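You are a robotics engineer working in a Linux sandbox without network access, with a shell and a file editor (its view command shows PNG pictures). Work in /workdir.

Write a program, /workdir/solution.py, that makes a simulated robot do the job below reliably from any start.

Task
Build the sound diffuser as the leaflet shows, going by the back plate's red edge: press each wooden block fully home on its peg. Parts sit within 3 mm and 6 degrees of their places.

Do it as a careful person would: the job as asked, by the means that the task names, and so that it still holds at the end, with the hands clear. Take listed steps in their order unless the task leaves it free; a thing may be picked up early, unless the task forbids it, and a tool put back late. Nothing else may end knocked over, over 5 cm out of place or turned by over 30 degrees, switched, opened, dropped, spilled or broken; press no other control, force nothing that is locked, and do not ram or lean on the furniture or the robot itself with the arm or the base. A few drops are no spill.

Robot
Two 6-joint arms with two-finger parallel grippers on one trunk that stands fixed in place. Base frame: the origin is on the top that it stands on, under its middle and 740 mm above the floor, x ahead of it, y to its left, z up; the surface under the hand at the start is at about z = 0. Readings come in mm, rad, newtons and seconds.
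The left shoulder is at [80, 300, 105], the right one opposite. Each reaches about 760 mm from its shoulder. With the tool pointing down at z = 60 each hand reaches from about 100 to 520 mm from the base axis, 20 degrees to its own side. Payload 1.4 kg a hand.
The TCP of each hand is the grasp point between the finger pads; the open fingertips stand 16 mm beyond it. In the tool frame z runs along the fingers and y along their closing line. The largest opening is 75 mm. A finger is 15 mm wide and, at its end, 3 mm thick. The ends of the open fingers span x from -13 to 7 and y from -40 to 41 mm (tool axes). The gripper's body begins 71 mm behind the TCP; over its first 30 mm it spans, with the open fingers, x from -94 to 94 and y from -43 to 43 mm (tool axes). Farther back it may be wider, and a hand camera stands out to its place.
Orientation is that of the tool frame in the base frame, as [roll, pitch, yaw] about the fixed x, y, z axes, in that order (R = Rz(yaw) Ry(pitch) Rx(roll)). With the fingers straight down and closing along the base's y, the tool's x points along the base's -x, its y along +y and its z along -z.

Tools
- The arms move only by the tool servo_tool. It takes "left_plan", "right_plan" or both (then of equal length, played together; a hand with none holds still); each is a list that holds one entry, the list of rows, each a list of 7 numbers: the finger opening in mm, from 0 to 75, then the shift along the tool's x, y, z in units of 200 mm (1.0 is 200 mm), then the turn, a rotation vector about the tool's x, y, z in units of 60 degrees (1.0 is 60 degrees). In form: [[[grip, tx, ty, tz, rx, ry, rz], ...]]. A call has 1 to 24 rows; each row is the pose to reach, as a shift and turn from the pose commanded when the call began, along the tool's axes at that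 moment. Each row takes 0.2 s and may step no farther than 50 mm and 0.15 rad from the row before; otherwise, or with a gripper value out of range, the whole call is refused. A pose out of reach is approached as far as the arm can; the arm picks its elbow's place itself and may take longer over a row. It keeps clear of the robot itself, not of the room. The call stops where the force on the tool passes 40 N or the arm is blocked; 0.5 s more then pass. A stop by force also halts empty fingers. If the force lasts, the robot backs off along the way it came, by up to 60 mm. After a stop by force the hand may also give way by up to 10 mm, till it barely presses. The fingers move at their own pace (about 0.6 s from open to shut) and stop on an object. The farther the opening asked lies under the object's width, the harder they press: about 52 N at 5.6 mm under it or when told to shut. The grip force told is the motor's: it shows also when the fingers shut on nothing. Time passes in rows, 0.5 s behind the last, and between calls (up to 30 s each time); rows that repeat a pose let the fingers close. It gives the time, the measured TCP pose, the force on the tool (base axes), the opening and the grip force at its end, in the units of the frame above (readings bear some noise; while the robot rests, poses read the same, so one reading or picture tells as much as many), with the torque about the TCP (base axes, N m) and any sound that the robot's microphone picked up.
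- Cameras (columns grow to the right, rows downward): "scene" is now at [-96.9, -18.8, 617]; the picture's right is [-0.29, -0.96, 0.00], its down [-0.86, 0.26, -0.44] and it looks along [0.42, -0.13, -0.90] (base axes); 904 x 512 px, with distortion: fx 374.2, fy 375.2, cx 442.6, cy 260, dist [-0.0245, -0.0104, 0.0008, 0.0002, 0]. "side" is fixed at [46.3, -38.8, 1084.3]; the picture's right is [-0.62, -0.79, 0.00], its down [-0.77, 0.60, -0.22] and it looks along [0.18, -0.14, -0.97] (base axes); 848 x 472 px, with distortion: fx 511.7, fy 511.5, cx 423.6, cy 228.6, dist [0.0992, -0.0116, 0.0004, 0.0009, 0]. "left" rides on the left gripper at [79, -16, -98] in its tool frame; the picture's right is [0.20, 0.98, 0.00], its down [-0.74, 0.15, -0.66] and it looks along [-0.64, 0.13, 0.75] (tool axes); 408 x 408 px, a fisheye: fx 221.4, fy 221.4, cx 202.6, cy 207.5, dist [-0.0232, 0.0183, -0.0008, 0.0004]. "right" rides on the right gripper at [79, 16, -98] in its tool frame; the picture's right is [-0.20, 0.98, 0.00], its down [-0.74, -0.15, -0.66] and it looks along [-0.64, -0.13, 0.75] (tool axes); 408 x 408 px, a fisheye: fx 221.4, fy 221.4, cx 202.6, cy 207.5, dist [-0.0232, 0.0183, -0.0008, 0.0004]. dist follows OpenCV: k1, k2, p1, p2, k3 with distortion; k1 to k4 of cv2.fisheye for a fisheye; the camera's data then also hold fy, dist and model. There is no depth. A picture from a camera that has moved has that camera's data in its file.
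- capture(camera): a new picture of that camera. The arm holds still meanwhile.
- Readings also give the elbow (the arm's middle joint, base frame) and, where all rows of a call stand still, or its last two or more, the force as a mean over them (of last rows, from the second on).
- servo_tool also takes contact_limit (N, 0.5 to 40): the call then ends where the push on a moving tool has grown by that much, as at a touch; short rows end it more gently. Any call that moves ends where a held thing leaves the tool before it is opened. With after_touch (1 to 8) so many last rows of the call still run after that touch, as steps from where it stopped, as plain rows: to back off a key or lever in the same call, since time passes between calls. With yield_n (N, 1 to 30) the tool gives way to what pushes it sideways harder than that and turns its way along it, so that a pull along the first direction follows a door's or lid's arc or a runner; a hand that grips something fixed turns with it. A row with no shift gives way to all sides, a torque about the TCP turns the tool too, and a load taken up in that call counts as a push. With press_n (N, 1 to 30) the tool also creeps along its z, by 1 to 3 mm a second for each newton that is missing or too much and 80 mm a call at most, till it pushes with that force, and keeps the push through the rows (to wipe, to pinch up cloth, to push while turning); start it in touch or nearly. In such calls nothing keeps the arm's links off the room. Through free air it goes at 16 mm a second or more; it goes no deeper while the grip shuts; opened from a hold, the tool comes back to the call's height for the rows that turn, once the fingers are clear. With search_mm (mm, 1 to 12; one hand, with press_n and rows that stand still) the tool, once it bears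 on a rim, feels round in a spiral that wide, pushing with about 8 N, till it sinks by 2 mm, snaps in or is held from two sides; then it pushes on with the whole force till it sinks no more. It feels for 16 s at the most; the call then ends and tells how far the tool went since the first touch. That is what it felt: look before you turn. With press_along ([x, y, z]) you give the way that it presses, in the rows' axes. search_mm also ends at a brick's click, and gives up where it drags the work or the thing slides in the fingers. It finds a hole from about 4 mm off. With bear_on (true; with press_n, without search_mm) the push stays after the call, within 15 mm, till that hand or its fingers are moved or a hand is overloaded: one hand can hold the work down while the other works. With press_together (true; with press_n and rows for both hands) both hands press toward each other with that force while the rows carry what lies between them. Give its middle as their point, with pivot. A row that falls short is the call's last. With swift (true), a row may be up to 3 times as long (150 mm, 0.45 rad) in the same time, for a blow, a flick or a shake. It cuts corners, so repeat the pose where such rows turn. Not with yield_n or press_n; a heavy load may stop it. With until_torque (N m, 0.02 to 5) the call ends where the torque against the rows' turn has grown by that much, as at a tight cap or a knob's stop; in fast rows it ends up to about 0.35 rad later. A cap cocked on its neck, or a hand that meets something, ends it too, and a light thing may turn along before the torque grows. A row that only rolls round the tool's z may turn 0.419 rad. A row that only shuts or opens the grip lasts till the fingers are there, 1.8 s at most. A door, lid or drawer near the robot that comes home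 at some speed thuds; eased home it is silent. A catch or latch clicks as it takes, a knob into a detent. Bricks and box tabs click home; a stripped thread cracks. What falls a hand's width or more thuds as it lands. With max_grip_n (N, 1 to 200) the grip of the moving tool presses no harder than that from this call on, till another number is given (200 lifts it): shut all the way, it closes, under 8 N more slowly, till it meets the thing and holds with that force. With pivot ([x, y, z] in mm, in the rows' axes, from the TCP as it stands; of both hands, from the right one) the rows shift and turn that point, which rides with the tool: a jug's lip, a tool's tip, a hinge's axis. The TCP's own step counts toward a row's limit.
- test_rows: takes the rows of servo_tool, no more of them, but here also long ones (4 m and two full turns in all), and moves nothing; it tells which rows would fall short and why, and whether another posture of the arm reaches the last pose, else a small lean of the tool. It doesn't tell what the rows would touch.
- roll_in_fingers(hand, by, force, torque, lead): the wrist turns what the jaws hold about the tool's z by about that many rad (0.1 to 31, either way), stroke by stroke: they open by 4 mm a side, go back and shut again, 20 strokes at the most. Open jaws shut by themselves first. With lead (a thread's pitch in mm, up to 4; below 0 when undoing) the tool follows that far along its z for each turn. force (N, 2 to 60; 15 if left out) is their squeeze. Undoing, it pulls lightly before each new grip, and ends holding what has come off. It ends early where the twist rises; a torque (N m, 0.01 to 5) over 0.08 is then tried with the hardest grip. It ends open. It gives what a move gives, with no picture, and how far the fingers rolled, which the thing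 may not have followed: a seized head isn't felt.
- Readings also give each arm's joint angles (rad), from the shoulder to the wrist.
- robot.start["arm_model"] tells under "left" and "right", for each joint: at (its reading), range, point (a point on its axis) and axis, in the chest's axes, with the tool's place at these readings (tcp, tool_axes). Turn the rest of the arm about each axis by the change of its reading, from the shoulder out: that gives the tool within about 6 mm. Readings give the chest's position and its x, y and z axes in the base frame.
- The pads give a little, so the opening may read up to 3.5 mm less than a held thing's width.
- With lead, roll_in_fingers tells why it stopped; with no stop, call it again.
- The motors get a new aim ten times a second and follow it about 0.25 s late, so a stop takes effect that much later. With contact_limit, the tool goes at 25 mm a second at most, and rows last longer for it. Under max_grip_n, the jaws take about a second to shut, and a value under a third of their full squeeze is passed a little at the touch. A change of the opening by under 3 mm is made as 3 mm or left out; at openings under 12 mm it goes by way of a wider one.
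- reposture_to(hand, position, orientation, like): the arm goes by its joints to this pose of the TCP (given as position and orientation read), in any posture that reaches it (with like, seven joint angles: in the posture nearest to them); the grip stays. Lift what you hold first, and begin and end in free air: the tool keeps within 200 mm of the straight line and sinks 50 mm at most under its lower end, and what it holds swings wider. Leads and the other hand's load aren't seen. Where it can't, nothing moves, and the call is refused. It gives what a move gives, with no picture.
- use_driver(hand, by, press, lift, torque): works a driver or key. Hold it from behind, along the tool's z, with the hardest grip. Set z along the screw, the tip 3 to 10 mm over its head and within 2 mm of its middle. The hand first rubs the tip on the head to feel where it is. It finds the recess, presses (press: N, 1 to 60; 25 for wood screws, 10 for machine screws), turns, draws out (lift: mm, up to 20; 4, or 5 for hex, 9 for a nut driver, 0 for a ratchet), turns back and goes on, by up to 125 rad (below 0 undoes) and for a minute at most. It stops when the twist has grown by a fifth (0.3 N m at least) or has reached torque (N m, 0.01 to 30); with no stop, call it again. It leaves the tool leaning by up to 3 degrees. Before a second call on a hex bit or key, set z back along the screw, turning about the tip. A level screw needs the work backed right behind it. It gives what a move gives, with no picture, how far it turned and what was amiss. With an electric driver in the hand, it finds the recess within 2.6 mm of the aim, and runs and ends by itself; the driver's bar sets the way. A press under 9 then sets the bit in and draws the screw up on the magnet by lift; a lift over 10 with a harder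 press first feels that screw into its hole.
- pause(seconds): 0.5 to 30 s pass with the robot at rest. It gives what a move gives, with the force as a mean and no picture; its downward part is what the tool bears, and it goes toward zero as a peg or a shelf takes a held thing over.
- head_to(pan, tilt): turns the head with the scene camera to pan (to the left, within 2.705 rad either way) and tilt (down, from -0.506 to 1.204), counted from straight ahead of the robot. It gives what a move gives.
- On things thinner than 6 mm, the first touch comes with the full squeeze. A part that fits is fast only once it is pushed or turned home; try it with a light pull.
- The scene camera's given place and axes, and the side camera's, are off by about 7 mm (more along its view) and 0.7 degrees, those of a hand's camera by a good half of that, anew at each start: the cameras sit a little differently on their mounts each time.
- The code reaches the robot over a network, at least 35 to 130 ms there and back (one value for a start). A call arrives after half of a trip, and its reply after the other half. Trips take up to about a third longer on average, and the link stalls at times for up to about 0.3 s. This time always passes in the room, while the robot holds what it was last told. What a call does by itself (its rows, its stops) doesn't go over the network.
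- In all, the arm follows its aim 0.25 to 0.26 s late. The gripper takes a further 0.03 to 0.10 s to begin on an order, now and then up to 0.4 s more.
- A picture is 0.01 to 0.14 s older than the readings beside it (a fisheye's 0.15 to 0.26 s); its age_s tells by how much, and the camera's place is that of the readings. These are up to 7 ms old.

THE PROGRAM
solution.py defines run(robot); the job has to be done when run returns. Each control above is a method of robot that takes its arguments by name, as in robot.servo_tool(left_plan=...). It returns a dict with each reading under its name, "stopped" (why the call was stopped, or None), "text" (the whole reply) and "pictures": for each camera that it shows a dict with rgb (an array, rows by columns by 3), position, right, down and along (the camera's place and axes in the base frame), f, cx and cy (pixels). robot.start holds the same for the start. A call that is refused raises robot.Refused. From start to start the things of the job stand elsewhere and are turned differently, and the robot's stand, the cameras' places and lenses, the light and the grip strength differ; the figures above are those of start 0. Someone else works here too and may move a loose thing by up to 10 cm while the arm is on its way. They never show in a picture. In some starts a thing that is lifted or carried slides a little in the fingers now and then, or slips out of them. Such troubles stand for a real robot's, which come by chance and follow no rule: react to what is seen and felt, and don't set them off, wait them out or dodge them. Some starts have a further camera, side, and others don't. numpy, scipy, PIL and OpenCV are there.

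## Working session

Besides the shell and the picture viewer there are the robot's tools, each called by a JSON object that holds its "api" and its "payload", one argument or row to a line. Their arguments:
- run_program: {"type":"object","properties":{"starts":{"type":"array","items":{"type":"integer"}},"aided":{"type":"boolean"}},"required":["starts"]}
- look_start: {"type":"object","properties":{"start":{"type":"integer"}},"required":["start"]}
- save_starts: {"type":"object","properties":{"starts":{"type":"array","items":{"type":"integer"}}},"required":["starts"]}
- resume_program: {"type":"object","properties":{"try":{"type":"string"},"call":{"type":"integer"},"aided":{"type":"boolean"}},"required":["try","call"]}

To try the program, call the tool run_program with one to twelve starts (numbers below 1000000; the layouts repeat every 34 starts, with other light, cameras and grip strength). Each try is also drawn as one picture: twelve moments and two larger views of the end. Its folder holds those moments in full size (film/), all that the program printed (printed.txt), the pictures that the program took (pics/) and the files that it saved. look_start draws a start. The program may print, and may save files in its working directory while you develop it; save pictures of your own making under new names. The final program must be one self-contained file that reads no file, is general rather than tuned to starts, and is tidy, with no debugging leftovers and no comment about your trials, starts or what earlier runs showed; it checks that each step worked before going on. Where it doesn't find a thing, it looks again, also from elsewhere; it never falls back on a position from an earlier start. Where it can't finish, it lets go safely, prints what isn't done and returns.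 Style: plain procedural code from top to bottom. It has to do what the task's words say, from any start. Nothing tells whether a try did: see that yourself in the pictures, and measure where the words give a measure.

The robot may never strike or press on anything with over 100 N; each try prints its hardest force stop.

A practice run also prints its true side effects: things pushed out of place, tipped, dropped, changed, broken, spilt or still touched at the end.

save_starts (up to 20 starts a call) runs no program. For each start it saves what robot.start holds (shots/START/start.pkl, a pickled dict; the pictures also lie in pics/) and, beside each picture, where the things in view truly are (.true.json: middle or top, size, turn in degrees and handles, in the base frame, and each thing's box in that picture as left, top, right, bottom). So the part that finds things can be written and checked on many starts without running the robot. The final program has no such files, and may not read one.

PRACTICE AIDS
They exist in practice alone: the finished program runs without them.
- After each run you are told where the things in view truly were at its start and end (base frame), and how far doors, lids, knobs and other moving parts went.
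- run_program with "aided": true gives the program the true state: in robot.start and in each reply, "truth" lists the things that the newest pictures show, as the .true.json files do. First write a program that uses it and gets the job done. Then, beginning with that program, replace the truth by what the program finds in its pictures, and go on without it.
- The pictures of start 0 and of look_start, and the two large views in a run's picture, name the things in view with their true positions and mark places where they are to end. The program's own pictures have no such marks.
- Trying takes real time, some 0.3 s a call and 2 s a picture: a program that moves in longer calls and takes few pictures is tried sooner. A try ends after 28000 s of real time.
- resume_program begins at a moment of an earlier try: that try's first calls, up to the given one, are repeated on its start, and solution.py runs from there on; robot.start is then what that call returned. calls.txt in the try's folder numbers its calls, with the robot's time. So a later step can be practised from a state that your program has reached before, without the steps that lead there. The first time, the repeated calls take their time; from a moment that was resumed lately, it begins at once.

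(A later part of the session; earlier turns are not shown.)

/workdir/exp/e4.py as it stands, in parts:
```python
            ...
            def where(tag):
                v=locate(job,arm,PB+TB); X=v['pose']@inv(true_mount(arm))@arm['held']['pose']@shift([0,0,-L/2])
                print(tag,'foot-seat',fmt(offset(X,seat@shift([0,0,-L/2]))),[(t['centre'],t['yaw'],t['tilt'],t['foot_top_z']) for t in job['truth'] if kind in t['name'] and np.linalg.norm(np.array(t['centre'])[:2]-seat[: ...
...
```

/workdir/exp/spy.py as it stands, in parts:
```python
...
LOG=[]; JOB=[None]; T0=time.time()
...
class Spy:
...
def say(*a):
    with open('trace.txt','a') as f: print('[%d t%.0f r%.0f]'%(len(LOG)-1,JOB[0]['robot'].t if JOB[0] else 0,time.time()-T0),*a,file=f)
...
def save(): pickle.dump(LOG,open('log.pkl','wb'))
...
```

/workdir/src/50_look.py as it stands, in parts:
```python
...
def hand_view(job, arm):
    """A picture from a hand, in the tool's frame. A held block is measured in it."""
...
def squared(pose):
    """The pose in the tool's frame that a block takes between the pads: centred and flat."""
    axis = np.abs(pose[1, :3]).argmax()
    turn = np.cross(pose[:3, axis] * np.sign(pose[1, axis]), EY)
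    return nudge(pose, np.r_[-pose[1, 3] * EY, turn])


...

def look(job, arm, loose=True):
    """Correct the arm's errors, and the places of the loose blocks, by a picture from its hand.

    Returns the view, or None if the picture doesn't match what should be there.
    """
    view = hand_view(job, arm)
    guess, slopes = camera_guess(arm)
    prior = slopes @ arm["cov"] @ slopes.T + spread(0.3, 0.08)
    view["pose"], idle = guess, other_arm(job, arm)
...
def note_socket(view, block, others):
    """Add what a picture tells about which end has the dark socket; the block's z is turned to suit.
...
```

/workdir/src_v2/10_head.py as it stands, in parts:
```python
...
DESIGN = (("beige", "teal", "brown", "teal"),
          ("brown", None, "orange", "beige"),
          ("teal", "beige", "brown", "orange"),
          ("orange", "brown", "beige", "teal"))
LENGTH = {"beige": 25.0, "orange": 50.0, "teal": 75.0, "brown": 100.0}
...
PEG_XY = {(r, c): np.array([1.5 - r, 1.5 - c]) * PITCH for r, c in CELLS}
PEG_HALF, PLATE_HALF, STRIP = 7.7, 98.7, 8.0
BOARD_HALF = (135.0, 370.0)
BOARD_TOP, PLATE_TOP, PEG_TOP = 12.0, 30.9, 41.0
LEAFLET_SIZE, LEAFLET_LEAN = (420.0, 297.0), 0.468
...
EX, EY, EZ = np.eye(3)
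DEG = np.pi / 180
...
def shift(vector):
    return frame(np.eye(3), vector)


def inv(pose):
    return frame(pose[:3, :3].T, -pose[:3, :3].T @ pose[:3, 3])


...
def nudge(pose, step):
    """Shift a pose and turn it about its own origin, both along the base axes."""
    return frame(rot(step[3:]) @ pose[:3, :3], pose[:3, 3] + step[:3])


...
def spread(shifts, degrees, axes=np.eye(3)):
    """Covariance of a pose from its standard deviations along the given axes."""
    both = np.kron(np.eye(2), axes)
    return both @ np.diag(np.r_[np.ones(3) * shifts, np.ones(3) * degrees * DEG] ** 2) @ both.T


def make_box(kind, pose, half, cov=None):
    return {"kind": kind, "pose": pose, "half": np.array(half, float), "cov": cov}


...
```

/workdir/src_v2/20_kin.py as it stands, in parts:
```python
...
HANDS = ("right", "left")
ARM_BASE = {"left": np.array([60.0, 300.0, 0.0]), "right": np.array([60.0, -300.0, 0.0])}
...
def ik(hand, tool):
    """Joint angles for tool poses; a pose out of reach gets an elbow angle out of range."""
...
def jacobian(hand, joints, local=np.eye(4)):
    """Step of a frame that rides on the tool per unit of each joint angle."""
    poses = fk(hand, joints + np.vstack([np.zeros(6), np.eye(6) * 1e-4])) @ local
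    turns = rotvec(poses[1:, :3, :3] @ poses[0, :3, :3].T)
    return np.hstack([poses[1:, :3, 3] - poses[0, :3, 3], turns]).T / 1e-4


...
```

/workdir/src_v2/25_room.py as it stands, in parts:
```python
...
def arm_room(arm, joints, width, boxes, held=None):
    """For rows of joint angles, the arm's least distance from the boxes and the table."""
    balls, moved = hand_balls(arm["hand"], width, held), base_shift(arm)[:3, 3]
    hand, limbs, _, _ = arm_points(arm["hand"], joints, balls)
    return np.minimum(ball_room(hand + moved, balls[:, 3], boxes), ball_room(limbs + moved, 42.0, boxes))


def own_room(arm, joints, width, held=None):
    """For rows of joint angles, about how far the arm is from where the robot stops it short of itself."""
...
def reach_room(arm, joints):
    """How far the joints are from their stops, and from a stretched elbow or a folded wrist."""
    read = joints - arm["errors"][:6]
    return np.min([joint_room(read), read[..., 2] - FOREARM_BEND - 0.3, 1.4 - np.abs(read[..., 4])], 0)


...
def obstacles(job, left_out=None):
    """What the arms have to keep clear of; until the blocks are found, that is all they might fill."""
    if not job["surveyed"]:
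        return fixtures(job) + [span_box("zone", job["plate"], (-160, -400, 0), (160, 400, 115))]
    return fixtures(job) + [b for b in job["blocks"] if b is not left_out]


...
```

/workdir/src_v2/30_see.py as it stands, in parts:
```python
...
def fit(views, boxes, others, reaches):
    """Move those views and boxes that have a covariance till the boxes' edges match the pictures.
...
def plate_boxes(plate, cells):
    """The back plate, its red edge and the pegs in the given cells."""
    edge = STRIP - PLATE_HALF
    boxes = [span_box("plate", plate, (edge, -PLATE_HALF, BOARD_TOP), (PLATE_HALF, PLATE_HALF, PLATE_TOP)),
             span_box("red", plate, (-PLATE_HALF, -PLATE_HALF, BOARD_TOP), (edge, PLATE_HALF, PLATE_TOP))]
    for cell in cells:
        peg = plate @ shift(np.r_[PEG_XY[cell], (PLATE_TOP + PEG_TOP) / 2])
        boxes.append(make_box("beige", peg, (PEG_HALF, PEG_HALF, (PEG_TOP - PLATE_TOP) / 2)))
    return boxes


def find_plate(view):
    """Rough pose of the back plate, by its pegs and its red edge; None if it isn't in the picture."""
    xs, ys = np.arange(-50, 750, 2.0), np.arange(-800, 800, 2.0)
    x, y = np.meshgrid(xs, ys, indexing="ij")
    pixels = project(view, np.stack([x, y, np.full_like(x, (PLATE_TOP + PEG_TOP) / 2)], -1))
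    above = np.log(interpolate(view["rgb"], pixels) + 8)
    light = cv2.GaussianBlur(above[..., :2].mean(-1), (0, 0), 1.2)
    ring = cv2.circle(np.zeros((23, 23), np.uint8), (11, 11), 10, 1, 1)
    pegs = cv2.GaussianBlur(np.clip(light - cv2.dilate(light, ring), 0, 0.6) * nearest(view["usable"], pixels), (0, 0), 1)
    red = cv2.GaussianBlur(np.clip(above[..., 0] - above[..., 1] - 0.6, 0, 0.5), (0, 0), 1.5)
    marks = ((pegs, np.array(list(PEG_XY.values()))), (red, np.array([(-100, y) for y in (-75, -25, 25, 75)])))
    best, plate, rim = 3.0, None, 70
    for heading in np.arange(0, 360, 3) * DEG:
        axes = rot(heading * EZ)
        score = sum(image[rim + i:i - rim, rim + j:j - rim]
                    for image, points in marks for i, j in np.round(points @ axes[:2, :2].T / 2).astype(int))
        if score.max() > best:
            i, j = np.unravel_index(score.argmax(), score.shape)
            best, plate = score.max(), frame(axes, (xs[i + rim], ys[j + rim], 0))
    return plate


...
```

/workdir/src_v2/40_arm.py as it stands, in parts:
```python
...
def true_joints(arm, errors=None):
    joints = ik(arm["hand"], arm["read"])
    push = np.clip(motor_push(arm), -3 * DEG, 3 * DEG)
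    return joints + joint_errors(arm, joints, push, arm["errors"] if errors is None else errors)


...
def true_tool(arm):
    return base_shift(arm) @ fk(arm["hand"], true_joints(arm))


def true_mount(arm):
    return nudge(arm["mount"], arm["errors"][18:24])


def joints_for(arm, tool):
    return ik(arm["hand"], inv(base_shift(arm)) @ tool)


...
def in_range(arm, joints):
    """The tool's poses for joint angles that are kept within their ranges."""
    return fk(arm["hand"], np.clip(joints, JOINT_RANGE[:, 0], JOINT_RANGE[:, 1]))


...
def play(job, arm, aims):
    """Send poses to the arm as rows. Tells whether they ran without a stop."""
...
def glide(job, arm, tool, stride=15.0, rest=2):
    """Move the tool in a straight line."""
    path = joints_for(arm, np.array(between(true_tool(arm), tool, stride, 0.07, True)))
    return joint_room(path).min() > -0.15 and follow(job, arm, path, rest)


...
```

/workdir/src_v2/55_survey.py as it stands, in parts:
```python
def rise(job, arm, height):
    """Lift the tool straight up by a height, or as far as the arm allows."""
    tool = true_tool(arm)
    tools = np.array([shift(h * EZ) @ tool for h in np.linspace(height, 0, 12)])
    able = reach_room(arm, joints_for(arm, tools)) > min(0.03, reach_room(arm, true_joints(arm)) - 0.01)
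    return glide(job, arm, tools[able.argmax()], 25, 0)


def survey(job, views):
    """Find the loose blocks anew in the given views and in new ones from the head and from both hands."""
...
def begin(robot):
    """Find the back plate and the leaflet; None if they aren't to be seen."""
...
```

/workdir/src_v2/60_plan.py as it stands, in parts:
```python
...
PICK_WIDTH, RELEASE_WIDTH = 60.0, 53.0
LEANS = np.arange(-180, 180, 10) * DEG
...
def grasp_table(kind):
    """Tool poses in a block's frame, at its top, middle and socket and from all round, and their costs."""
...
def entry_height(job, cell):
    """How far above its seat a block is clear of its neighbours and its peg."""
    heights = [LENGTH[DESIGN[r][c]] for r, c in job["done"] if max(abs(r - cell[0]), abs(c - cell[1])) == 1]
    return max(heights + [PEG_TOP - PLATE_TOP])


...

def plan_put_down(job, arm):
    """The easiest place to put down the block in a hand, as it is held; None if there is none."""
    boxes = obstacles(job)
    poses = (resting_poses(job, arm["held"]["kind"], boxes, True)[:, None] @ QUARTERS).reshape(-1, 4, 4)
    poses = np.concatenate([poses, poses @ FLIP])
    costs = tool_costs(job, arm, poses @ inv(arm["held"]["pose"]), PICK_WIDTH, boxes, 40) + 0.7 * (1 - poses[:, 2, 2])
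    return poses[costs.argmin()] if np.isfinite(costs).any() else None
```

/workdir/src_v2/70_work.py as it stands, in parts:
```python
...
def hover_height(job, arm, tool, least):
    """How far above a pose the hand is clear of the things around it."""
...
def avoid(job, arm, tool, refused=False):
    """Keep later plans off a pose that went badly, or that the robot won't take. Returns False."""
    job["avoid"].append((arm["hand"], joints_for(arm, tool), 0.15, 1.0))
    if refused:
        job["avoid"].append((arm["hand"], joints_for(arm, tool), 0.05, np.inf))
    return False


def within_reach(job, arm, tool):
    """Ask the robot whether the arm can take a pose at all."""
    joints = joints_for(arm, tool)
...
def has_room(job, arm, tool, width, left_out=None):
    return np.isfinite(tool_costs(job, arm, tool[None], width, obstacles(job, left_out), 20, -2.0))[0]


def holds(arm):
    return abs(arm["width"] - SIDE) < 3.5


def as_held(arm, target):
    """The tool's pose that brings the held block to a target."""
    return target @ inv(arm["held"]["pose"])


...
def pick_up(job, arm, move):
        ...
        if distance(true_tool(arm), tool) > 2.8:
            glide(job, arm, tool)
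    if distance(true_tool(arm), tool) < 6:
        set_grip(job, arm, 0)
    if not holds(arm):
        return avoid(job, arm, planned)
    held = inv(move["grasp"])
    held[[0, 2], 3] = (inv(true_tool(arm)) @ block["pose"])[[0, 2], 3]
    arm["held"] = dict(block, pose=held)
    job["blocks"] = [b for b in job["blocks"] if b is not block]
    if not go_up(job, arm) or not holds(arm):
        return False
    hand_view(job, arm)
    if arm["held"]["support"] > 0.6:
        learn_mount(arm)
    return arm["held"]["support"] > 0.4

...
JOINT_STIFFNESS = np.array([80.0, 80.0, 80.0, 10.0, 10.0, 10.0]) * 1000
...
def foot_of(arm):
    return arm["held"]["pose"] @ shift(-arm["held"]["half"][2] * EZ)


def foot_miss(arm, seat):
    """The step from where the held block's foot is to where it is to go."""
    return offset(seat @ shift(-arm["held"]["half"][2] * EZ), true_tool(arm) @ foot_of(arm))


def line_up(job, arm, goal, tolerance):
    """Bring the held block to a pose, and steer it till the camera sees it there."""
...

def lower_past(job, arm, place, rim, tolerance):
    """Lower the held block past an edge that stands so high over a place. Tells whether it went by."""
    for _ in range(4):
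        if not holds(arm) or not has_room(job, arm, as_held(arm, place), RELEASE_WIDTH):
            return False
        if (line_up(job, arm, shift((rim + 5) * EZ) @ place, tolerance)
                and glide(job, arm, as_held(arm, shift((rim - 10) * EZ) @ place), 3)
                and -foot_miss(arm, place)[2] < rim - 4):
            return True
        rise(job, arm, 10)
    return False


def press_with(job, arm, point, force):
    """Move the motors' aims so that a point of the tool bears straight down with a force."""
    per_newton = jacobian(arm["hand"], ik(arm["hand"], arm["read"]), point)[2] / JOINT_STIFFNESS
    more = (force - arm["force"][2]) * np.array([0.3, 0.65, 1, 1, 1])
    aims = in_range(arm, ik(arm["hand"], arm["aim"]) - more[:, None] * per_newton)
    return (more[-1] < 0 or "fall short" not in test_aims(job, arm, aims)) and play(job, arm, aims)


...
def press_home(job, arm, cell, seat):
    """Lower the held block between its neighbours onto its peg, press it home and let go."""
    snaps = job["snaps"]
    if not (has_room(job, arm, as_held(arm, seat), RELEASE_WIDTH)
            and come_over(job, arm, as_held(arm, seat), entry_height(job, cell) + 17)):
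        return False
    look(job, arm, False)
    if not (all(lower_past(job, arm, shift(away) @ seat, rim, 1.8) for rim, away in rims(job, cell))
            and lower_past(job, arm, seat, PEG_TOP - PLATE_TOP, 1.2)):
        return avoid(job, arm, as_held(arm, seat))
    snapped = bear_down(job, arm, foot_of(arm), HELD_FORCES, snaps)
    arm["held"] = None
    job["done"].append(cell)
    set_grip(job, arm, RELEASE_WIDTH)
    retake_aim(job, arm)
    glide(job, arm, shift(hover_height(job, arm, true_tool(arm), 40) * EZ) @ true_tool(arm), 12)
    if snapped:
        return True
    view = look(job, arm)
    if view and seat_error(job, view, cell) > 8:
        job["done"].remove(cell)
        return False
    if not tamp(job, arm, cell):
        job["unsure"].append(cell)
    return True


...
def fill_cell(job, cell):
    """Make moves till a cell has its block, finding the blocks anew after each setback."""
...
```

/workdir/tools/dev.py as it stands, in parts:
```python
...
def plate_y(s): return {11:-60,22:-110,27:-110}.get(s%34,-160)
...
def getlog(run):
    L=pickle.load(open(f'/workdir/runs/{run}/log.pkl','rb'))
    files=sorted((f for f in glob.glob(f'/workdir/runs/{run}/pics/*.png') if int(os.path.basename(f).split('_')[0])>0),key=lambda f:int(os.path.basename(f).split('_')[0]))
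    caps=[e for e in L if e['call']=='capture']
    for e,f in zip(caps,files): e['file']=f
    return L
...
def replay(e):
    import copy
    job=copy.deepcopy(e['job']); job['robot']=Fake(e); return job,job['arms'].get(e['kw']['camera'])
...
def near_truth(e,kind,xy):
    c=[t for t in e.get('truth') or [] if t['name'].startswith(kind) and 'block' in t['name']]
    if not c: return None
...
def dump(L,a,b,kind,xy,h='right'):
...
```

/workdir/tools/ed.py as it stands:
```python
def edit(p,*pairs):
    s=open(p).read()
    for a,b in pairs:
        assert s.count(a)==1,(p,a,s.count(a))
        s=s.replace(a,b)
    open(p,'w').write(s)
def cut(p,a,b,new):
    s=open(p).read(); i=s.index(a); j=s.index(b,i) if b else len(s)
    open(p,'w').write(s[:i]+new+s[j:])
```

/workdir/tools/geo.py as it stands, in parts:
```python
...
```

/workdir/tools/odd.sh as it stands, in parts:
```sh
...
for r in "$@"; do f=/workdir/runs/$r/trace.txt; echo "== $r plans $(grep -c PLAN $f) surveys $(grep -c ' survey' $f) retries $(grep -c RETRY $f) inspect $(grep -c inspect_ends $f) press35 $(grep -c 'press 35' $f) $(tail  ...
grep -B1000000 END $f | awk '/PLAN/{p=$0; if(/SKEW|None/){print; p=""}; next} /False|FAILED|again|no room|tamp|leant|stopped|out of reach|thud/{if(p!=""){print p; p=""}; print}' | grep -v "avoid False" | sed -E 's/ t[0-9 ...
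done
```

```bash
cd /workdir; cat > tools/heldeval.py <<'E'
import sys; sys.path.insert(0,'tools')
import dev
from dev import *
np.set_printoptions(precision=2)
WIDE=spread((4, 2.5, 4), (0.5, 5, 0.5))
def variant(margin,q):
    def measure_held(arm, view, others):
        start, tries = squared(arm["held"]["pose"]), []
        steady = dict(arm["held"]); steady["cov"] = fit([view], [steady], others, (2.5, 1.5))[0] + spread(q, q*0.6)
        for x, z, turn in [(0, 0, 0)] + [(x, z, t) for t in (0, 12, -12) for x, z in ((0, 7), (7, 0), (-7, 0), (0, -7))]:
            pose = nudge(start, np.array([x, 0, z, 0, turn * DEG, 0]))
            tries.append(dict(arm["held"], pose=pose, cov=WIDE))
            tries[-1]["cov"]=fit([view], tries[-1:], others, (6, 4, 2.5, 1.5))[0]
            if tries[0]["support"] > 0.65: break
        best = max(tries, key=lambda b: b["support"] * b["shown"] ** 0.5 * (1.1 if b is tries[0] else 1))
        arm["held"] = steady if arm['held'].get('known') and steady["support"] > best["support"] - margin else best
        arm['held']['known']=True; arm['held']['fresh']=arm['held'] is best
    return measure_held
V={'free':variant(-9,0),'m.1':variant(0.1,0.03),'m.2':variant(0.2,0.03),'m.1q.1':variant(0.1,0.1)}
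res={k:[] for k in V}
for run in sys.argv[1:]:
    L=getlog(run); state={}
    y0=plate_y(int(run.split('start')[1]))
    for i,e in enumerate(L[:-1]):
        if e['call']!='capture' or e['kw']['camera'] not in HANDS: continue
        if e['job']['arms'][e['kw']['camera']]['held'] is None: state={}; continue
        if 'put_down' in e['stack']: continue
        for k in V:
            j,a=replay(e); dev.measure_held=V[k]
            after=L[i+1]['job']['arms'][a['hand']]
            if k in state: a['held']=dict(state[k][0],pose=true_mount(a)@state[k][1])
            hand_view(j,a); cam=inv(true_mount(a))@a['held']['pose']; state[k]=(a['held'],cam)
            if 'line_up' in e['stack']:
                H=true_tool(after)@true_mount(after)@cam
                P=inv(j['plate'])@H; t=near_truth(e,a['held']['kind'],P[:2,3]+(295.5,y0))
                if t is None: continue
                err=P[:3,3]+(295.5,y0-0.5,0)-t['centre']; tilt=np.arccos(H[2,2])/DEG
                res[k].append((LENGTH[a['held']['kind']],H[2,3]-a['held']['half'][2]-PLATE_TOP,*err,tilt-t['tilt'],a['held']['fresh'],i,int(run.split('start')[1])))
pickle.dump(res,open('/tmp/held.pkl','wb'))
for k,r in res.items():
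    r=np.array(r); r=r[r[:,1]<22]
    print(k,len(r),'fresh %.2f'%r[:,6].mean())
    for l in (25,50,75,100):
        s=r[r[:,0]==l]; print('   ',l,len(s),'mean',s[:,2:6].mean(0),'sd',s[:,2:6].std(0),'max',np.abs(s[:,2:6]).max(0))
E
time OMP_NUM_THREADS=1 python3 tools/heldeval.py 013_start1 013_start25 013_start11 013_start5 013_start15
```

```text
free 282 fresh 1.00
    25 48 mean [-0.37 -0.44  0.71 -0.35] sd [0.74 0.38 0.74 1.01] max [2.17 1.36 2.46 3.67]
    50 46 mean [ 0.42 -0.25  0.38 -0.07] sd [0.56 0.64 0.57 0.82] max [1.56 1.6  1.65 1.7 ]
    75 54 mean [ 0.31  0.09  0.44 -0.32] sd [0.63 0.44 0.49 0.5 ] max [1.97 1.09 1.54 1.41]
    100 134 mean [-0.39  0.38  1.06  0.11] sd [2.17 0.46 1.2  0.9 ] max [12.05  1.6   8.78  4.85]
m.1 282 fresh 0.09
    25 48 mean [-0.3  -0.45  0.65 -0.31] sd [0.77 0.37 0.77 0.95] max [2.11 1.16 2.43 3.54]
    50 46 mean [ 0.45  0.06  0.27 -0.15] sd [0.5  0.41 0.46 0.63] max [1.4  1.16 1.43 1.54]
    75 54 mean [ 0.87 -0.09  0.15 -0.2 ] sd [0.66 0.46 0.56 0.61] max [1.96 1.41 1.28 1.34]
    100 134 mean [ 0.19  0.44  0.83 -0.07] sd [0.98 0.44 0.52 0.6 ] max [2.88 1.64 2.68 1.73]
m.2 282 fresh 0.03
    25 48 mean [ 0.   -0.45  0.69  0.12] sd [0.57 0.39 0.78 1.23] max [1.16 1.2  1.99 3.54]
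    50 46 mean [0.56 0.05 0.17 0.13] sd [0.51 0.4  0.53 0.53] max [1.54 1.16 1.43 1.25]
    75 54 mean [ 0.97 -0.12  0.11 -0.17] sd [0.59 0.49 0.56 0.64] max [1.96 1.41 1.28 1.37]
    100 134 mean [ 0.42  0.44  0.78 -0.09] sd [1.03 0.42 0.5  0.54] max [2.31 1.64 2.23 1.72]
m.1q.1 282 fresh 0.07
    25 48 mean [-0.29 -0.45  0.66 -0.32] sd [0.76 0.37 0.76 0.95] max [2.03 1.18 2.43 3.54]
    50 46 mean [ 0.45  0.02  0.28 -0.13] sd [0.51 0.42 0.46 0.66] max [1.42 1.17 1.48 1.53]
    75 54 mean [ 0.86 -0.1   0.13 -0.19] sd [0.65 0.46 0.56 0.64] max [1.95 1.41 1.38 1.32]
    100 134 mean [ 0.2   0.43  0.85 -0.09] sd [0.98 0.45 0.53 0.56] max [2.88 1.63 2.69 1.73]
real	2m19.062s
user	2m5.024s
sys	0m13.438s
```

```bash
cd /workdir; python3 - <<'E'
import sys; sys.path.insert(0,'tools')
from ed import *
cut('src/50_look.py','def measure_held','def look(','''def refit_held(arm, view, others, pose, cov, reaches):
    block = dict(arm["held"], pose=pose, cov=cov)
    block["cov"] = fit([view], [block], others, reaches)[0] + spread(0.05, 0.03)
    return block


def measure_held(arm, view, others):
    """Fit the held block to a picture from its hand: close to its last fit, unless it has clearly slid or turned."""
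    start, tries = squared(arm["held"]["pose"]), []
    for x, z, turn in [(0, 0, 0)] + [(x, z, t) for t in (0, 12, -12) for x, z in ((0, 7), (7, 0), (-7, 0), (0, -7))]:
        pose = nudge(start, np.array([x, 0, z, 0, turn * DEG, 0]))
        tries.append(refit_held(arm, view, others, pose, spread((4, 2.5, 4), (0.5, 5, 0.5)), (6, 4, 2.5, 1.5)))
        if tries[0]["support"] > 0.65:
            break
    best = max(tries, key=lambda b: b["support"] * b["shown"] ** 0.5 * (1.1 if b is tries[0] else 1))
    if arm["held"]["cov"] is not None:
        steady = refit_held(arm, view, others, arm["held"]["pose"], arm["held"]["cov"], (2.5, 1.5))
        best = steady if steady["support"] > best["support"] - 0.1 else best
    if best["support"] > 0.4:
        arm["held"] = best
        note_socket(view, best, others)
    else:
        arm["held"]["support"] = best["support"]


''')
edit('src/70_work.py',('arm["held"] = dict(block, pose=held)','arm["held"] = dict(block, pose=held, cov=None)'),
('''def lower_past(''','''def wiggle(job, arm, place, size=2.5, down=5):
    """Bear lightly on what stops the held block, and circle with a sideways push so that it slips by."""
    joints, turn = ik(arm["hand"], arm["read"]), np.arange(20) * 45 * DEG
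    circle = size * np.c_[np.cos(turn), np.sin(turn)] + np.clip(0.7 * foot_miss(arm, place)[:2], -1.5, 1.5)
    forces = np.c_[np.interp(np.arange(20), (0, 6, 15, 18), (0.3, 1, 1, 0))[:, None] * circle, np.full(20, -down)]
    lead = arm["way"] * np.where(arm["way"] > 0, *arm["friction"]) * (1, 1, 1, 0, 0, 0)
    slopes = jacobian(arm["hand"], joints, foot_of(arm))[:3]
    return play(job, arm, in_range(arm, joints + lead + forces @ slopes / JOINT_STIFFNESS))


def lower_past('''))
E
cat > exp/e7.py <<'E'
WANT=[0]
_seat_costs=seat_costs
def seat_costs(job,cell,boxes):
    c=_seat_costs(job,cell,boxes); n=len(grasp_table(DESIGN[cell[0]][cell[1]])[0])
    lean=np.tile(LEANS,3*2)/DEG
    c[:,np.abs(lean-WANT[0])>1]=np.inf
    return c
_lower=lower_past
R=np.random.default_rng(5)
def tru(arm,place):
    e=[x for x in LOG if x.get('truth')][-1]
    c=[t for t in e['truth'] if t['name'].startswith(arm['held']['kind'])]
    if not c: return None
    t=min(c,key=lambda t:np.linalg.norm(np.array(t['centre'][:2])-place[:2,3]))
    p=np.array(t['centre'])-np.r_[PEG_XY[CELL[0]]+(295.5,-160.5),place[2,3]]
    return p.round().astype(int).tolist(),t['tilt']
CELL=[0]
def lower_past(job,arm,place,rim,tol):
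    if rim<12:
        snaps=job['snaps']
        for n in range(12):
            a=R.uniform(0,6.28); off=np.r_[np.array([np.cos(a),np.sin(a)])*(0 if n<4 else 2.0),0]
            goal=shift(off)@place; stride=(1.5,3)[n%2]
            if not line_up(job,arm,shift(15*EZ)@goal,1.2): rise(job,arm,8); continue
            t0=tru(arm,place)
            glide(job,arm,as_held(arm,goal),stride)
            h=-foot_miss(arm,place)[2]
            say('TRIAL',n,'off',off[:2],'stride',stride,'from',t0,'h %.1f'%h,tru(arm,place),arm['force'].round())
            method=((2.5,5),(4,5),(2.5,8))[n%3]
            for k in range(3):
                if h<5.5: break
                wiggle(job,arm,goal,*method); h=-foot_miss(arm,place)[2]
                say('TRIAL    wiggle',method,'h %.1f'%h,-foot_miss(arm,place)[:2],tru(arm,place),arm['force'].round())
            if job['snaps']>snaps: return True
            rise(job,arm,17-h)
    return _lower(job,arm,place,rim,tol)
def run(robot):
    try:
        job=begin(Spy(robot)); survey(job,[])
        for cell,lean in (((0,2),40),((2,1),20),((2,0),30)):
            WANT[0]=lean; CELL[0]=cell; fill_cell(job,cell)
    finally: save(); say('END')
E
tools/build.sh spy trace e7
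```

```text
2000 solution.py
```

{"api": "run_program", "payload": {
  "starts": [0],
  "aided": true
}}

```text
start 0: the program ran to its end; ended at 396 s after 315 calls; force stops 0; side effects: none; picture: runs/014_start0/film.png
truly, at the start (base frame, mm): orange diffuser block middle [363.0, -438.0, 37.0], turned -61.0 degrees; brown diffuser block middle [269.0, 8.0, 62.0], turned -87.0 degrees; beige diffuser block middle [269.0, -329.0, 25.0], turned -88.0 degrees; teal diffuser block middle [192.0, -1.0, 33.0], turned -88.0 degrees; teal diffuser block middle [258.0, 75.0, 33.0], turned -94.0 degrees; beige diffuser block middle [171.0, -331.0, 25.0], turned -20.0 degrees; brown diffuser block middle [270.0, -407.0, 62.0], turned -94.0 degrees; orange diffuser block middle [175.0, 73.0, 37.0], turned -107.0 degrees; brown diffuser block middle [290.0, -474.0, 33.0], turned 62.0 degrees; orange diffuser block middle [193.0, -487.0, 37.0], turned -89.0 degrees; beige diffuser block middle [428.0, 27.0, 25.0], turned 36.0 degrees; beige diffuser block middle [398.0, -329.0, 25.0], turned 166.0 degrees; teal diffuser block middle [385.0, 120.0, 33.0], turned -123.0 degrees; brown diffuser block middle [195.0, 169.0, 62.0], turned -88.0 degrees; teal diffuser block middle [193.0, -409.0, 50.0], turned -91.0 degrees; orange t-shirt middle [306.0, -685.0, 36.0], its own corners (two of the hem, then the upper outer ends) [[310.0, -764.0, 5.0], [302.0, -692.0, 5.0], [404.0, -636.0, 5.0], [229.0, -740.0, 5.0]], the middle of its top edge [329.0, -601.0, 9.0], 20% lying open
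truly, at the end (base frame, mm): orange diffuser block middle [363.0, -438.0, 37.0], turned -61.0 degrees; brown diffuser block middle [362.0, -183.0, 80.0], turned 179.0 degrees; beige diffuser block middle [269.0, -329.0, 25.0], turned -88.0 degrees; teal diffuser block middle [192.0, -1.0, 33.0], turned -87.0 degrees; teal diffuser block middle [258.0, 75.0, 33.0], turned -92.0 degrees; beige diffuser block middle [171.0, -331.0, 25.0], turned -20.0 degrees; brown diffuser block middle [270.0, -407.0, 62.0], turned -94.0 degrees; orange diffuser block middle [175.0, 73.0, 37.0], turned -107.0 degrees; brown diffuser block middle [290.0, -474.0, 33.0], turned 61.0 degrees; orange diffuser block middle [193.0, -487.0, 37.0], turned -89.0 degrees; beige diffuser block middle [428.0, 27.0, 25.0], turned 36.0 degrees; beige diffuser block middle [272.0, -139.0, 43.0], turned -90.0 degrees; teal diffuser block middle [385.0, 120.0, 33.0], turned -122.0 degrees; brown diffuser block middle [195.0, 169.0, 62.0], turned -88.0 degrees; teal diffuser block middle [272.0, -94.0, 68.0], turned 0.0 degrees; diffuser back plate middle [305.0, -161.0, 27.0], turned -90.0 degrees
```

```bash
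cd /workdir; grep "TRIAL\|PLAN\|snap\|False" runs/014_start0/trace.txt | sed -E 's/ t[0-9]+ r[0-9]+//; s/array//g; s/ +/ /g; s/\. / /g; s/\.\]/]/g; s/TRIAL//' | cut -c1-140
```

```text
[18] PLAN (0, 2) brown [286 6 62] z [0 0 1] sock 3.4 right cost 0.6 lean 40 -> (0, 2) lean 40
[41]  0 off [ 0 -0] stride 1.5 from ([1, 1, 13], 0) h 9.8 ([0, 1, 8], 1) [ 0 -0 7]
[42]  wiggle (2.5, 5) h 4.4 [1.9 2.9] ([-2, 0, 1], 2) [2 1 4]
[48]  1 off [ 0 -0] stride 3 from ([-2, 0, 13], 0) h 1.0 ([-1, 0, 0], 0) [3 2 3]
[62]  2 off [-0 -0] stride 1.5 from ([-1, -1, 14], 1) h 0.8 ([-1, 0, 0], 0) [0 1 6]
[70]  3 off [-0 0] stride 3 from ([-1, 0, 12], 0) h 0.9 ([-1, -1, 0], 0) [-2 -1 6]
[85]  4 off [1.9 0.7] stride 1.5 from ([1, 0, 14], 0) h 4.6 ([-1, -1, 4], 0) [0 1 1]
[97]  5 off [-1.5 1.3] stride 3 from ([-3, 2, 13], 0) h 0.9 ([-1, 0, 1], 1) [-0 2 5]
[107]  6 off [-1.7 1.1] stride 1.5 from ([-2, 1, 14], 1) h 1.2 ([-1, 0, 1], 1) [0 0 5]
[115]  7 off [1.9 0.6] stride 3 from ([2, 0, 15], 1) h 10.2 ([4, 0, 10], 2) [-1 1 8]
[116]  wiggle (4, 5) h 10.6 [9.8 2.2] ([4, 0, 10], 2) [-1 -1 9]
[117]  wiggle (4, 5) h 10.9 [9.7 2.4] ([4, 1, 10], 2) [-1 -1 7]
[118]  wiggle (4, 5) h 10.9 [9.7 2.6] ([4, 1, 10], 2) [-1 -2 8]
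[126]  8 off [1.9 0.6] stride 1.5 from ([2, 0, 15], 1) h 10.9 ([5, -1, 10], 2) [-0 0 8]
[127]  wiggle (2.5, 8) h 11.1 [11.1 0.5] ([5, -1, 10], 2) [ 1 0 12]
[128]  wiggle (2.5, 8) h 11.0 [11.2 0.2] ([5, -1, 10], 2) [ 2 -1 12]
[129]  wiggle (2.5, 8) h 11.1 [11.4 0.5] ([5, -1, 10], 2) [-2 -2 12]
[139]  9 off [ 2 -0] stride 3 from ([1, 0, 14], 1) h 7.0 ([2, 0, 7], 3) [0 1 7]
[140]  wiggle (2.5, 5) h 0.7 [5.8 1.2] ([1, 0, 0], 2) [0 1 6]
[146]  10 off [-1.2 -1.6] stride 1.5 from ([-2, -2, 13], 0) h 1.1 ([-1, -1, 1], 1) [-0 0 5]
[152]  11 off [0.2 2 ] stride 3 from ([-1, 2, 13], 1) h 7.1 ([1, 0, 7], 2) [-0 0 7]
[152] ! servo_tool ['wiggle', 'lower_past', 'press_home', 'carry_out'] None snap
[153]  wiggle (2.5, 8) h -0.4 [2.1 0.8] ([-1, 0, -1], 1) [-1 -1 9]
[159] PLAN (2, 1) beige [ 415 -331 25] z [-0 0 1] sock 1.9 right cost 0.4 lean 20 -> (2, 1) lean 20
[179]  0 off [-0 0] stride 1.5 from ([-1, -1, 14], 1) h 7.5 ([0, 1, 8], 1) [ 2 -0 11]
[180]  wiggle (2.5, 5) h 0.7 [-0.5 0.4] ([-1, 0, 1], 1) [ 0 -0 4]
[184]  1 off [ 0 -0] stride 3 from ([-1, 0, 16], 0) h 7.4 ([-1, 0, 8], 1) [-1 0 9]
[185]  wiggle (4, 5) h 0.1 [-1 0.4] ([-1, 0, 1], 1) [-0 0 5]
[195]  2 off [ 0 -0] stride 1.5 from ([-3, -1, 15], 0) h 0.4 ([-1, 0, 1], 0) [ 2 -1 6]
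[201]  3 off [ 0 -0] stride 3 from ([0, -1, 16], 0) h 0.6 ([-1, -1, 1], 0) [ 1 -0 6]
[205]  4 off [-1.6 1.3] stride 1.5 from ([-3, 0, 17], 0) h 0.6 ([-2, 0, 1], 0) [ 1 -1 6]
[211]  5 off [-2 0.1] stride 3 from ([-2, 0, 15], 1) h 0.6 ([-2, 0, 1], 0) [ 0 -2 5]
[217]  6 off [-0.9 -1.8] stride 1.5 from ([-2, -3, 16], 1) h 0.8 ([-1, -1, 1], 1) [ 0 -0 5]
[223]  7 off [1.9 0.7] stride 3 from ([0, -1, 14], 0) h 0.8 ([-1, 0, 1], 1) [1 0 7]
[235]  8 off [-1.9 -0.7] stride 1.5 from ([-4, -2, 13], 0) h 0.8 ([-2, -1, 1], 1) [ 1 -0 3]
[241]  9 off [-0.3 2 ] stride 3 from ([-2, 1, 16], 0) h 0.9 ([-2, 0, 1], 1) [ 1 -2 5]
[247]  10 off [ 1.5 -1.4] stride 1.5 from ([1, -2, 15], 0) h 1.0 ([-1, -1, 1], 1) [ 1 -0 4]
[251]  11 off [1.8 0.8] stride 3 from ([1, 0, 17], 1) h 0.7 ([-1, 0, 1], 0) [-1 -1 5]
[262] ! servo_tool ['press_with', 'bear_down', 'press_home', 'carry_out'] None snap
[266] PLAN (2, 0) teal [ 210 -411 49] z [-0 0 1] sock 1.6 right cost 0.5 lean 30 -> (2, 0) lean 30
[292]  0 off [-0 -0] stride 1.5 from ([-2, 0, 16], 1) h -0.2 ([-2, 0, 1], 0) [1 0 5]
[304]  1 off [ 0 -0] stride 3 from ([-2, 0, 15], 1) h 0.2 ([-2, 0, 1], 1) [-1 0 3]
[308]  2 off [0 0] stride 1.5 from ([-2, -1, 17], 1) h 7.2 ([-1, 0, 8], 1) [-0 0 10]
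[308] ! servo_tool ['wiggle', 'lower_past', 'press_home', 'carry_out'] None snap
[309]  wiggle (2.5, 8) h -1.1 [ 0.1 -0.9] ([-2, -1, 0], 1) [1 4 8]
```

```bash
cd /workdir; python3 - <<'E'
import sys; sys.path.insert(0,'tools')
from ed import *
cut('src/70_work.py','def wiggle(','def press_with(','''def wiggle(job, arm, place):
    """Bear lightly on the peg and circle with a sideways push, so that the socket's mouth slips over it."""
    joints, turn = ik(arm["hand"], arm["read"]), np.arange(20) * 45 * DEG
    circle = 2.5 * np.c_[np.cos(turn), np.sin(turn)] + np.clip(0.7 * foot_miss(arm, place)[:2], -1.5, 1.5)
    forces = np.c_[np.interp(np.arange(20), (0, 6, 15, 18), (0.3, 1, 1, 0))[:, None] * circle, np.full(20, -5)]
    lead = arm["way"] * np.where(arm["way"] > 0, *arm["friction"]) * (1, 1, 1, 0, 0, 0)
    slopes = jacobian(arm["hand"], joints, foot_of(arm))[:3]
    return play(job, arm, in_range(arm, joints + lead + forces @ slopes / JOINT_STIFFNESS))


def lower_past(job, arm, place, rim, tolerance):
    """Lower the held block past an edge that stands so high over a place. Tells whether it went by."""
    snaps = job["snaps"]
    for _ in range(5):
        if not holds(arm) or not has_room(job, arm, as_held(arm, place), RELEASE_WIDTH):
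            return False
        if (line_up(job, arm, shift((rim + 5) * EZ) @ place, tolerance)
                and glide(job, arm, as_held(arm, shift((rim - 10) * EZ) @ place), 2.5)):
            for _ in range(2):
                if rim == PEG_HEIGHT and 5 < -foot_miss(arm, place)[2] < rim + 0.3:
                    wiggle(job, arm, place)
            if -foot_miss(arm, place)[2] < rim - 4 or job["snaps"] > snaps:
                return True
            place = shift(np.r_[np.clip(0.4 * foot_miss(arm, place)[:2], -0.8, 0.8), 0]) @ place
        rise(job, arm, 10)
    return False


''')
edit('src/70_work.py',('lower_past(job, arm, seat, PEG_TOP - PLATE_TOP, 1.2)','lower_past(job, arm, seat, PEG_HEIGHT, 1.2)'),
('''            return False
    return True


def rims''','''            return False
    return np.linalg.norm(foot_miss(arm, goal)[:2]) < 2 * tolerance


def rims'''))
edit('src/10_head.py',('BOARD_TOP, PLATE_TOP, PEG_TOP = 12.0, 30.9, 41.0','BOARD_TOP, PLATE_TOP, PEG_HEIGHT = 12.0, 30.9, 10.1'))
edit('src/30_see.py',('(PLATE_TOP + PEG_TOP) / 2])\n        boxes.append(make_box("beige", peg, (PEG_HALF, PEG_HALF, (PEG_TOP - PLATE_TOP) / 2)))','PLATE_TOP + PEG_HEIGHT / 2])\n        boxes.append(make_box("beige", peg, (PEG_HALF, PEG_HALF, PEG_HEIGHT / 2)))'),
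('np.full_like(x, (PLATE_TOP + PEG_TOP) / 2)','np.full_like(x, PLATE_TOP + PEG_HEIGHT / 2)'))
edit('src/60_plan.py',('[PEG_TOP - PLATE_TOP]','[PEG_HEIGHT]'))
E
grep -n PEG_TOP src/*.py exp/trace.py; tools/odd.sh 013_start3 | head -20; cat tools/own.py
```

```text
== 013_start3 plans 12 surveys 10 retries 0 inspect 0 press35 0 [238 t552 r659
[96] PLAN (3, 2) beige [ 151 -274 21] z [-0.4 0 0.9] sock 3.7 right cost 5.8 SKEW [ 7 0 0 -24] lean 7 -> (([ 351., -344., 24]), ([0., 0., 1])) lean 20
[105] ! servo_tool ['follow', 'glide', 'rise', 'go_up'] None None : row 1 (row 1: the arm would meet the robot's body; short by 5.0 mm and 0.0 rad)
[108] ! servo_tool ['follow', 'travel', 'come_over', 'put_down'] None None : row 3 (row 3: the arm would meet the robot's body; short by 18.0 mm and 0.105 rad)
[110] travel r False [ 357 -334 111] off [-204.2 46.9 -43.1 2.4 -18.8 -61.3]
[110] put_down False
[112] ! servo_tool ['follow', 'follow', 'travel', 'come_over'] stopped in row 1 (right hand): the held thing left the tool; the commanded pose is now the measured on
[113] travel r False [ 351 -330 88] off [-202.8 42 21.7 9.9 -21.1 -90.3]
[113] put_down False
[128] PLAN (3, 2) None
[140] PLAN (3, 2) None
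[151] PLAN (3, 2) None
[173] PLAN (3, 2) None
[183] PLAN (3, 2) None
[193] PLAN (3, 2) None
[206] PLAN (3, 2) None
[222] PLAN (3, 2) None
import sys; sys.path.insert(0,'tools')
from dev import *
import re
np.set_printoptions(precision=0)
def parts(h,q,width):
    tool,(shoulder,elbow,pitch,wrist)=arm_chain(h,q); balls=hand_balls(h,width)
    hand=balls[:,:3]@tool[:,:3,:3].transpose(0,2,1)+tool[:,None,:3,3]; foot=ARM_BASE[h]
    girth=np.minimum(balls[:,3],10)+np.maximum(balls[:,3]-22,0)
    d=[(segment_distance(hand,a,b)-girth)-g for a,b,g in ((shoulder,elbow,52),(foot,foot+SHOULDER_UP*EZ,67),(0*EZ,100*EZ,55),(100*EZ,POLE_TOP,45))]
    return np.array([x.min(1) for x in d]).T, np.array([balls[x.argmin(1)] for x in d]).transpose(1,0,2)
if __name__=='__main__':
  for run in sys.argv[1:]:
    L=getlog(run); best=[]
    for i,e in enumerate(L):
        if e['call'] not in('servo_tool','test_rows') or e['job'] is None: continue
        h='right' if 'right_plan' in e['kw'] else 'left'; arm=e['job']['arms'][h]
        rows=np.array(e['kw'][h+'_plan'][0]); A=np.array([arm['aim']]+[arm['aim']@frame(rot(r[4:]*60*DEG),r[1:4]*200) for r in rows])
        m=re.search(r"row (\d+): the arm would meet the robot's body; short by ([\d.]+) mm",e['text'])
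        if m and 'bear_down' not in e['stack']:
            k=int(m.group(1)); step=offset(A[k],A[k-1]); back=float(m.group(2))/np.linalg.norm(step[:3])
            P=nudge(A[k],-step*min(back,1)); d,b=parts(h,ik(h,P)[None],rows[0,0])
            if (h,k,round(d.min())) not in best: best.append((h,k,round(d.min()))); print(run,i,h,'boundary',d[0],b[0][d[0].argmin()],'back %.2f'%back,'q',ik(h,P)/DEG,P[:3,3],'w',rows[0,0])
        elif not m and 'out of reach' not in e['text']:
            d,b=parts(h,ik(h,A[1:]),rows[0,0]); k=np.unravel_index(d.argmin(),d.shape)
            if d.min()<6: print(run,i,h,'   free',d[k[0]],b[k],e['stack'][1],'q',ik(h,A[1+k[0]])/DEG,'w',rows[0,0])
```

```bash
cd /workdir; cat > /tmp/a.py <<'E'
import sys; sys.path.insert(0,'tools')
from dev import *
np.set_printoptions(precision=0)
for run,i in (('013_start3',106),('013_start11',526)):
    L=getlog(run); e=L[i]; job=e['job']; arm=job['arms']['right']; T=true_tool(arm)
    print(run,e['stack'][:5],'tool',T[:3,3],'z',T[:3,2]*100,'y',T[:3,1]*100,'q',true_joints(arm)/DEG,'base',arm['errors'][24:],'hover',hover_height(job,arm,T,40))
    hs=np.array([0,10,20,40,60,80,100,120.])
    out=T[:3,3]-ARM_BASE['right']; out[2]=0; out/=np.linalg.norm(out)
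    for d in (0,10,20,30,45):
        P=np.array([shift(h*EZ+out*d*min(h/30,1))@T for h in hs]); q=joints_for(arm,P)
        print(d,'own',own_room(arm,q,arm['width']),'held',own_room(arm,q,arm['width'],arm['held']),'room',arm_room(arm,q,arm['width'],obstacles(job),arm['held']),'reach',reach_room(arm,q)*100)
    for k in range(i-4,i+9):
        x=L[k]; t=near_truth(x,arm['held']['kind'],T[:2,3])
        print('  ',k,x['call'],x['stack'][1:4],np.round(x.get('right_position',[0])),x.get('right_width'),np.round(x.get('right_contact_force',[0])),t and (t['centre'],t['yaw'],t['tilt']))
E
OMP_NUM_THREADS=1 python3 /tmp/a.py
```

```text
013_start3 ['play', 'follow', 'glide', 'rise', 'go_up'] tool [ 150. -274.   42.] z [  7.  -9. -99.] y [22. 97. -7.] q [ 16. -31. 146.  63.  -6.  28.] base [-7. -5.] hover 60.0
0 own [-5. -1.  2.  3.  5.  7. 11. 20.] held [-5. -4. -4. -4. -3. -7. -5.  2.] room [ -0.   7.  13.  31.  48.  80.  96. 120.] reach [41. 36. 32. 24. 16.  9.  1. -6.]
10 own [-5.  0.  7. 12. 14. 16. 20. 28.] held [-5. -1.  2.  6.  7.  3.  4. 12.] room [ -0.   4.  10.  26.  44.  80.  98. 120.] reach [41. 37. 34. 26. 18. 11.  3. -4.]
20 own [-5.  2. 10. 21. 24. 26. 29. 37.] held [-5.  2.  9. 16. 16. 12. 14. 21.] room [ -0.   1.   8.  23.  42.  80. 100. 120.] reach [41. 38. 35. 29. 21. 13.  5. -2.]
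30 own [-5.  3. 13. 26. 32. 35. 39. 45.] held [-5.  3. 13. 26. 25. 22. 24. 30.] room [ -0.  -0.   4.  19.  36.  80. 100. 120.] reach [41. 39. 37. 31. 22. 15.  7. -0.]
45 own [-5.  6. 19. 34. 40. 46. 52. 57.] held [-5.  6. 19. 34. 40. 37. 38. 44.] room [ -0.  -2.   2.  11.  30.  80. 100. 120.] reach [41. 40. 39. 33. 25. 17.  9.  2.]
   102 servo_tool ['follow', 'glide', 'pick_up'] [ 150. -273.   66.] 60.0 [0. 0. 3.] ([150.0, -272.0, 21.0], 100.0, 24)
   103 capture ['look', 'pick_up', 'carry_out'] [0] None [0] ([150.0, -272.0, 21.0], 100.0, 24)
   104 servo_tool ['follow', 'glide', 'pick_up'] [ 151. -276.   40.] 60.0 [2. 3. 2.] ([150.0, -272.0, 21.0], 100.0, 24)
   105 servo_tool ['set_grip', 'pick_up', 'carry_out'] [ 151. -275.   40.] 41.4 [1. 0. 3.] ([141.0, -271.0, 20.0], 78.0, 22)
   106 servo_tool ['follow', 'glide', 'rise'] [ 143. -278.   52.] 41.4 [ 0.  1. -2.] ([133.0, -273.0, 32.0], 78.0, 21)
   107 reposture_to ['play', 'follow', 'glide'] [ 140. -279.   53.] 41.4 [-1.  1.  0.] ([130.0, -274.0, 33.0], 78.0, 20)
   108 capture ['pick_up', 'carry_out', 'fill_cell'] [0] None [0] ([130.0, -274.0, 33.0], 78.0, 20)
   109 servo_tool ['follow', 'travel', 'come_over'] [ 153. -288.   67.] 41.4 [-4.  1. -3.] ([143.0, -285.0, 46.0], 88.0, 18)
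   110 reposture_to ['play', 'follow', 'travel'] [ 153. -288.   67.] 41.4 [ 0. -0. -0.] ([143.0, -285.0, 47.0], 88.0, 18)
   111 servo_tool ['follow', 'glide', 'rise'] [ 154. -287.  106.] 42.3 [ 0. -0. -1.] ([148.0, -286.0, 72.0], 88.0, 40)
   112 capture ['let_go', 'carry_out', 'fill_cell'] [0] None [0] ([150.0, -287.0, 60.0], 89.0, 55)
   113 servo_tool ['follow', 'follow', 'travel'] [ 149. -289.  109.] 0.0 [1. 0. 0.] None
   114 servo_tool ['set_grip', 'let_go', 'carry_out'] [ 149. -289.  109.] 59.6 [1. 0. 0.] None
013_start11 ['play', 'follow', 'glide', 'rise', 'go_up'] tool [ 159. -325.   37.] z [  8.  32. -95.] y [84. 49. 23.] q [-47. -18. 145.  64.  16.  10.] base [ 3. -0.] hover 70.0
0 own [-2.  0.  2.  1.  2.  5. 10. 16.] held [-11. -11. -11. -11. -11.  -9.  -2.   3.] room [-4.  4.  7.  7. 13. 19. 35. 53.] reach [ 39.  34.  29.  20.  11.   3.  -5. -13.]
10 own [-2.  2.  7. 10. 11. 14. 19. 24.] held [-11.  -8.  -5.  -2.  -2.  -0.   6.  11.] room [-4.  2.  5.  5. 11. 18. 34. 52.] reach [ 39.  34.  30.  22.  13.   5.  -3. -11.]
20 own [-2.  5. 12. 19. 21. 23. 28. 33.] held [-11.  -5.   1.   8.   8.   9.  14.  19.] room [-4.  1.  3.  3.  8. 16. 33. 51.] reach [39. 35. 32. 24. 15.  7. -1. -9.]
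30 own [-2.  7. 17. 29. 30. 33. 37. 42.] held [-11.  -2.   8.  17.  17.  18.  23.  27.] room [-4.  1.  2.  0.  6. 14. 32. 51.] reach [39. 36. 33. 26. 17.  9.  1. -7.]
45 own [-2. 11. 24. 40. 44. 47. 50. 55.] held [-11.   3.  17.  31.  31.  32.  36.  39.] room [-4.  1. -1. -3.  2. 12. 31. 50.] reach [39. 37. 35. 28. 20. 11.  3. -5.]
   522 reposture_to ['play', 'follow', 'glide'] [ 150. -323.   71.] 60.2 [1. 0. 2.] ([149.0, -320.0, 30.0], -180.0, 84)
   523 capture ['look', 'pick_up', 'carry_out'] [0] None [0] ([149.0, -320.0, 30.0], -180.0, 84)
   524 servo_tool ['follow', 'glide', 'pick_up'] [ 154. -318.   42.] 60.2 [-1. -1.  2.] ([149.0, -320.0, 30.0], -180.0, 84)
   525 servo_tool ['set_grip', 'pick_up', 'carry_out'] [ 154. -318.   42.] 41.2 [-1. -0.  5.] ([147.0, -320.0, 30.0], -179.0, 82)
   526 servo_tool ['follow', 'glide', 'rise'] [ 153. -316.   44.] 41.2 [-1. -1. -2.] ([145.0, -318.0, 32.0], -177.0, 83)
   527 reposture_to ['play', 'follow', 'glide'] [ 152. -315.   44.] 41.2 [-2. -0. -0.] ([145.0, -317.0, 32.0], -176.0, 83)
   528 capture ['pick_up', 'carry_out', 'fill_cell'] [0] None [0] ([145.0, -317.0, 32.0], -176.0, 83)
   529 servo_tool ['follow', 'glide', 'rise'] [ 152. -315.   45.] 41.2 [-0. -0. -3.] ([144.0, -316.0, 33.0], -176.0, 84)
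   530 reposture_to ['play', 'follow', 'glide'] [ 151. -314.   45.] 41.2 [ 1. -1.  0.] ([144.0, -316.0, 33.0], -176.0, 84)
   531 capture ['let_go', 'carry_out', 'fill_cell'] [0] None [0] ([144.0, -316.0, 33.0], -176.0, 84)
   532 servo_tool ['follow', 'follow', 'travel'] [ 287. -360.  253.] 41.2 [-2. -1. -4.] ([286.0, -365.0, 250.0], -173.0, 38)
   533 servo_tool ['follow', 'follow', 'travel'] [ 389. -358.   77.] 41.2 [-0.  0.  2.] ([390.0, -361.0, 75.0], 87.0, 92)
   534 test_rows ['come_over', 'put_down', 'let_go'] [0] None [0] ([390.0, -361.0, 75.0], 86.0, 92)
```

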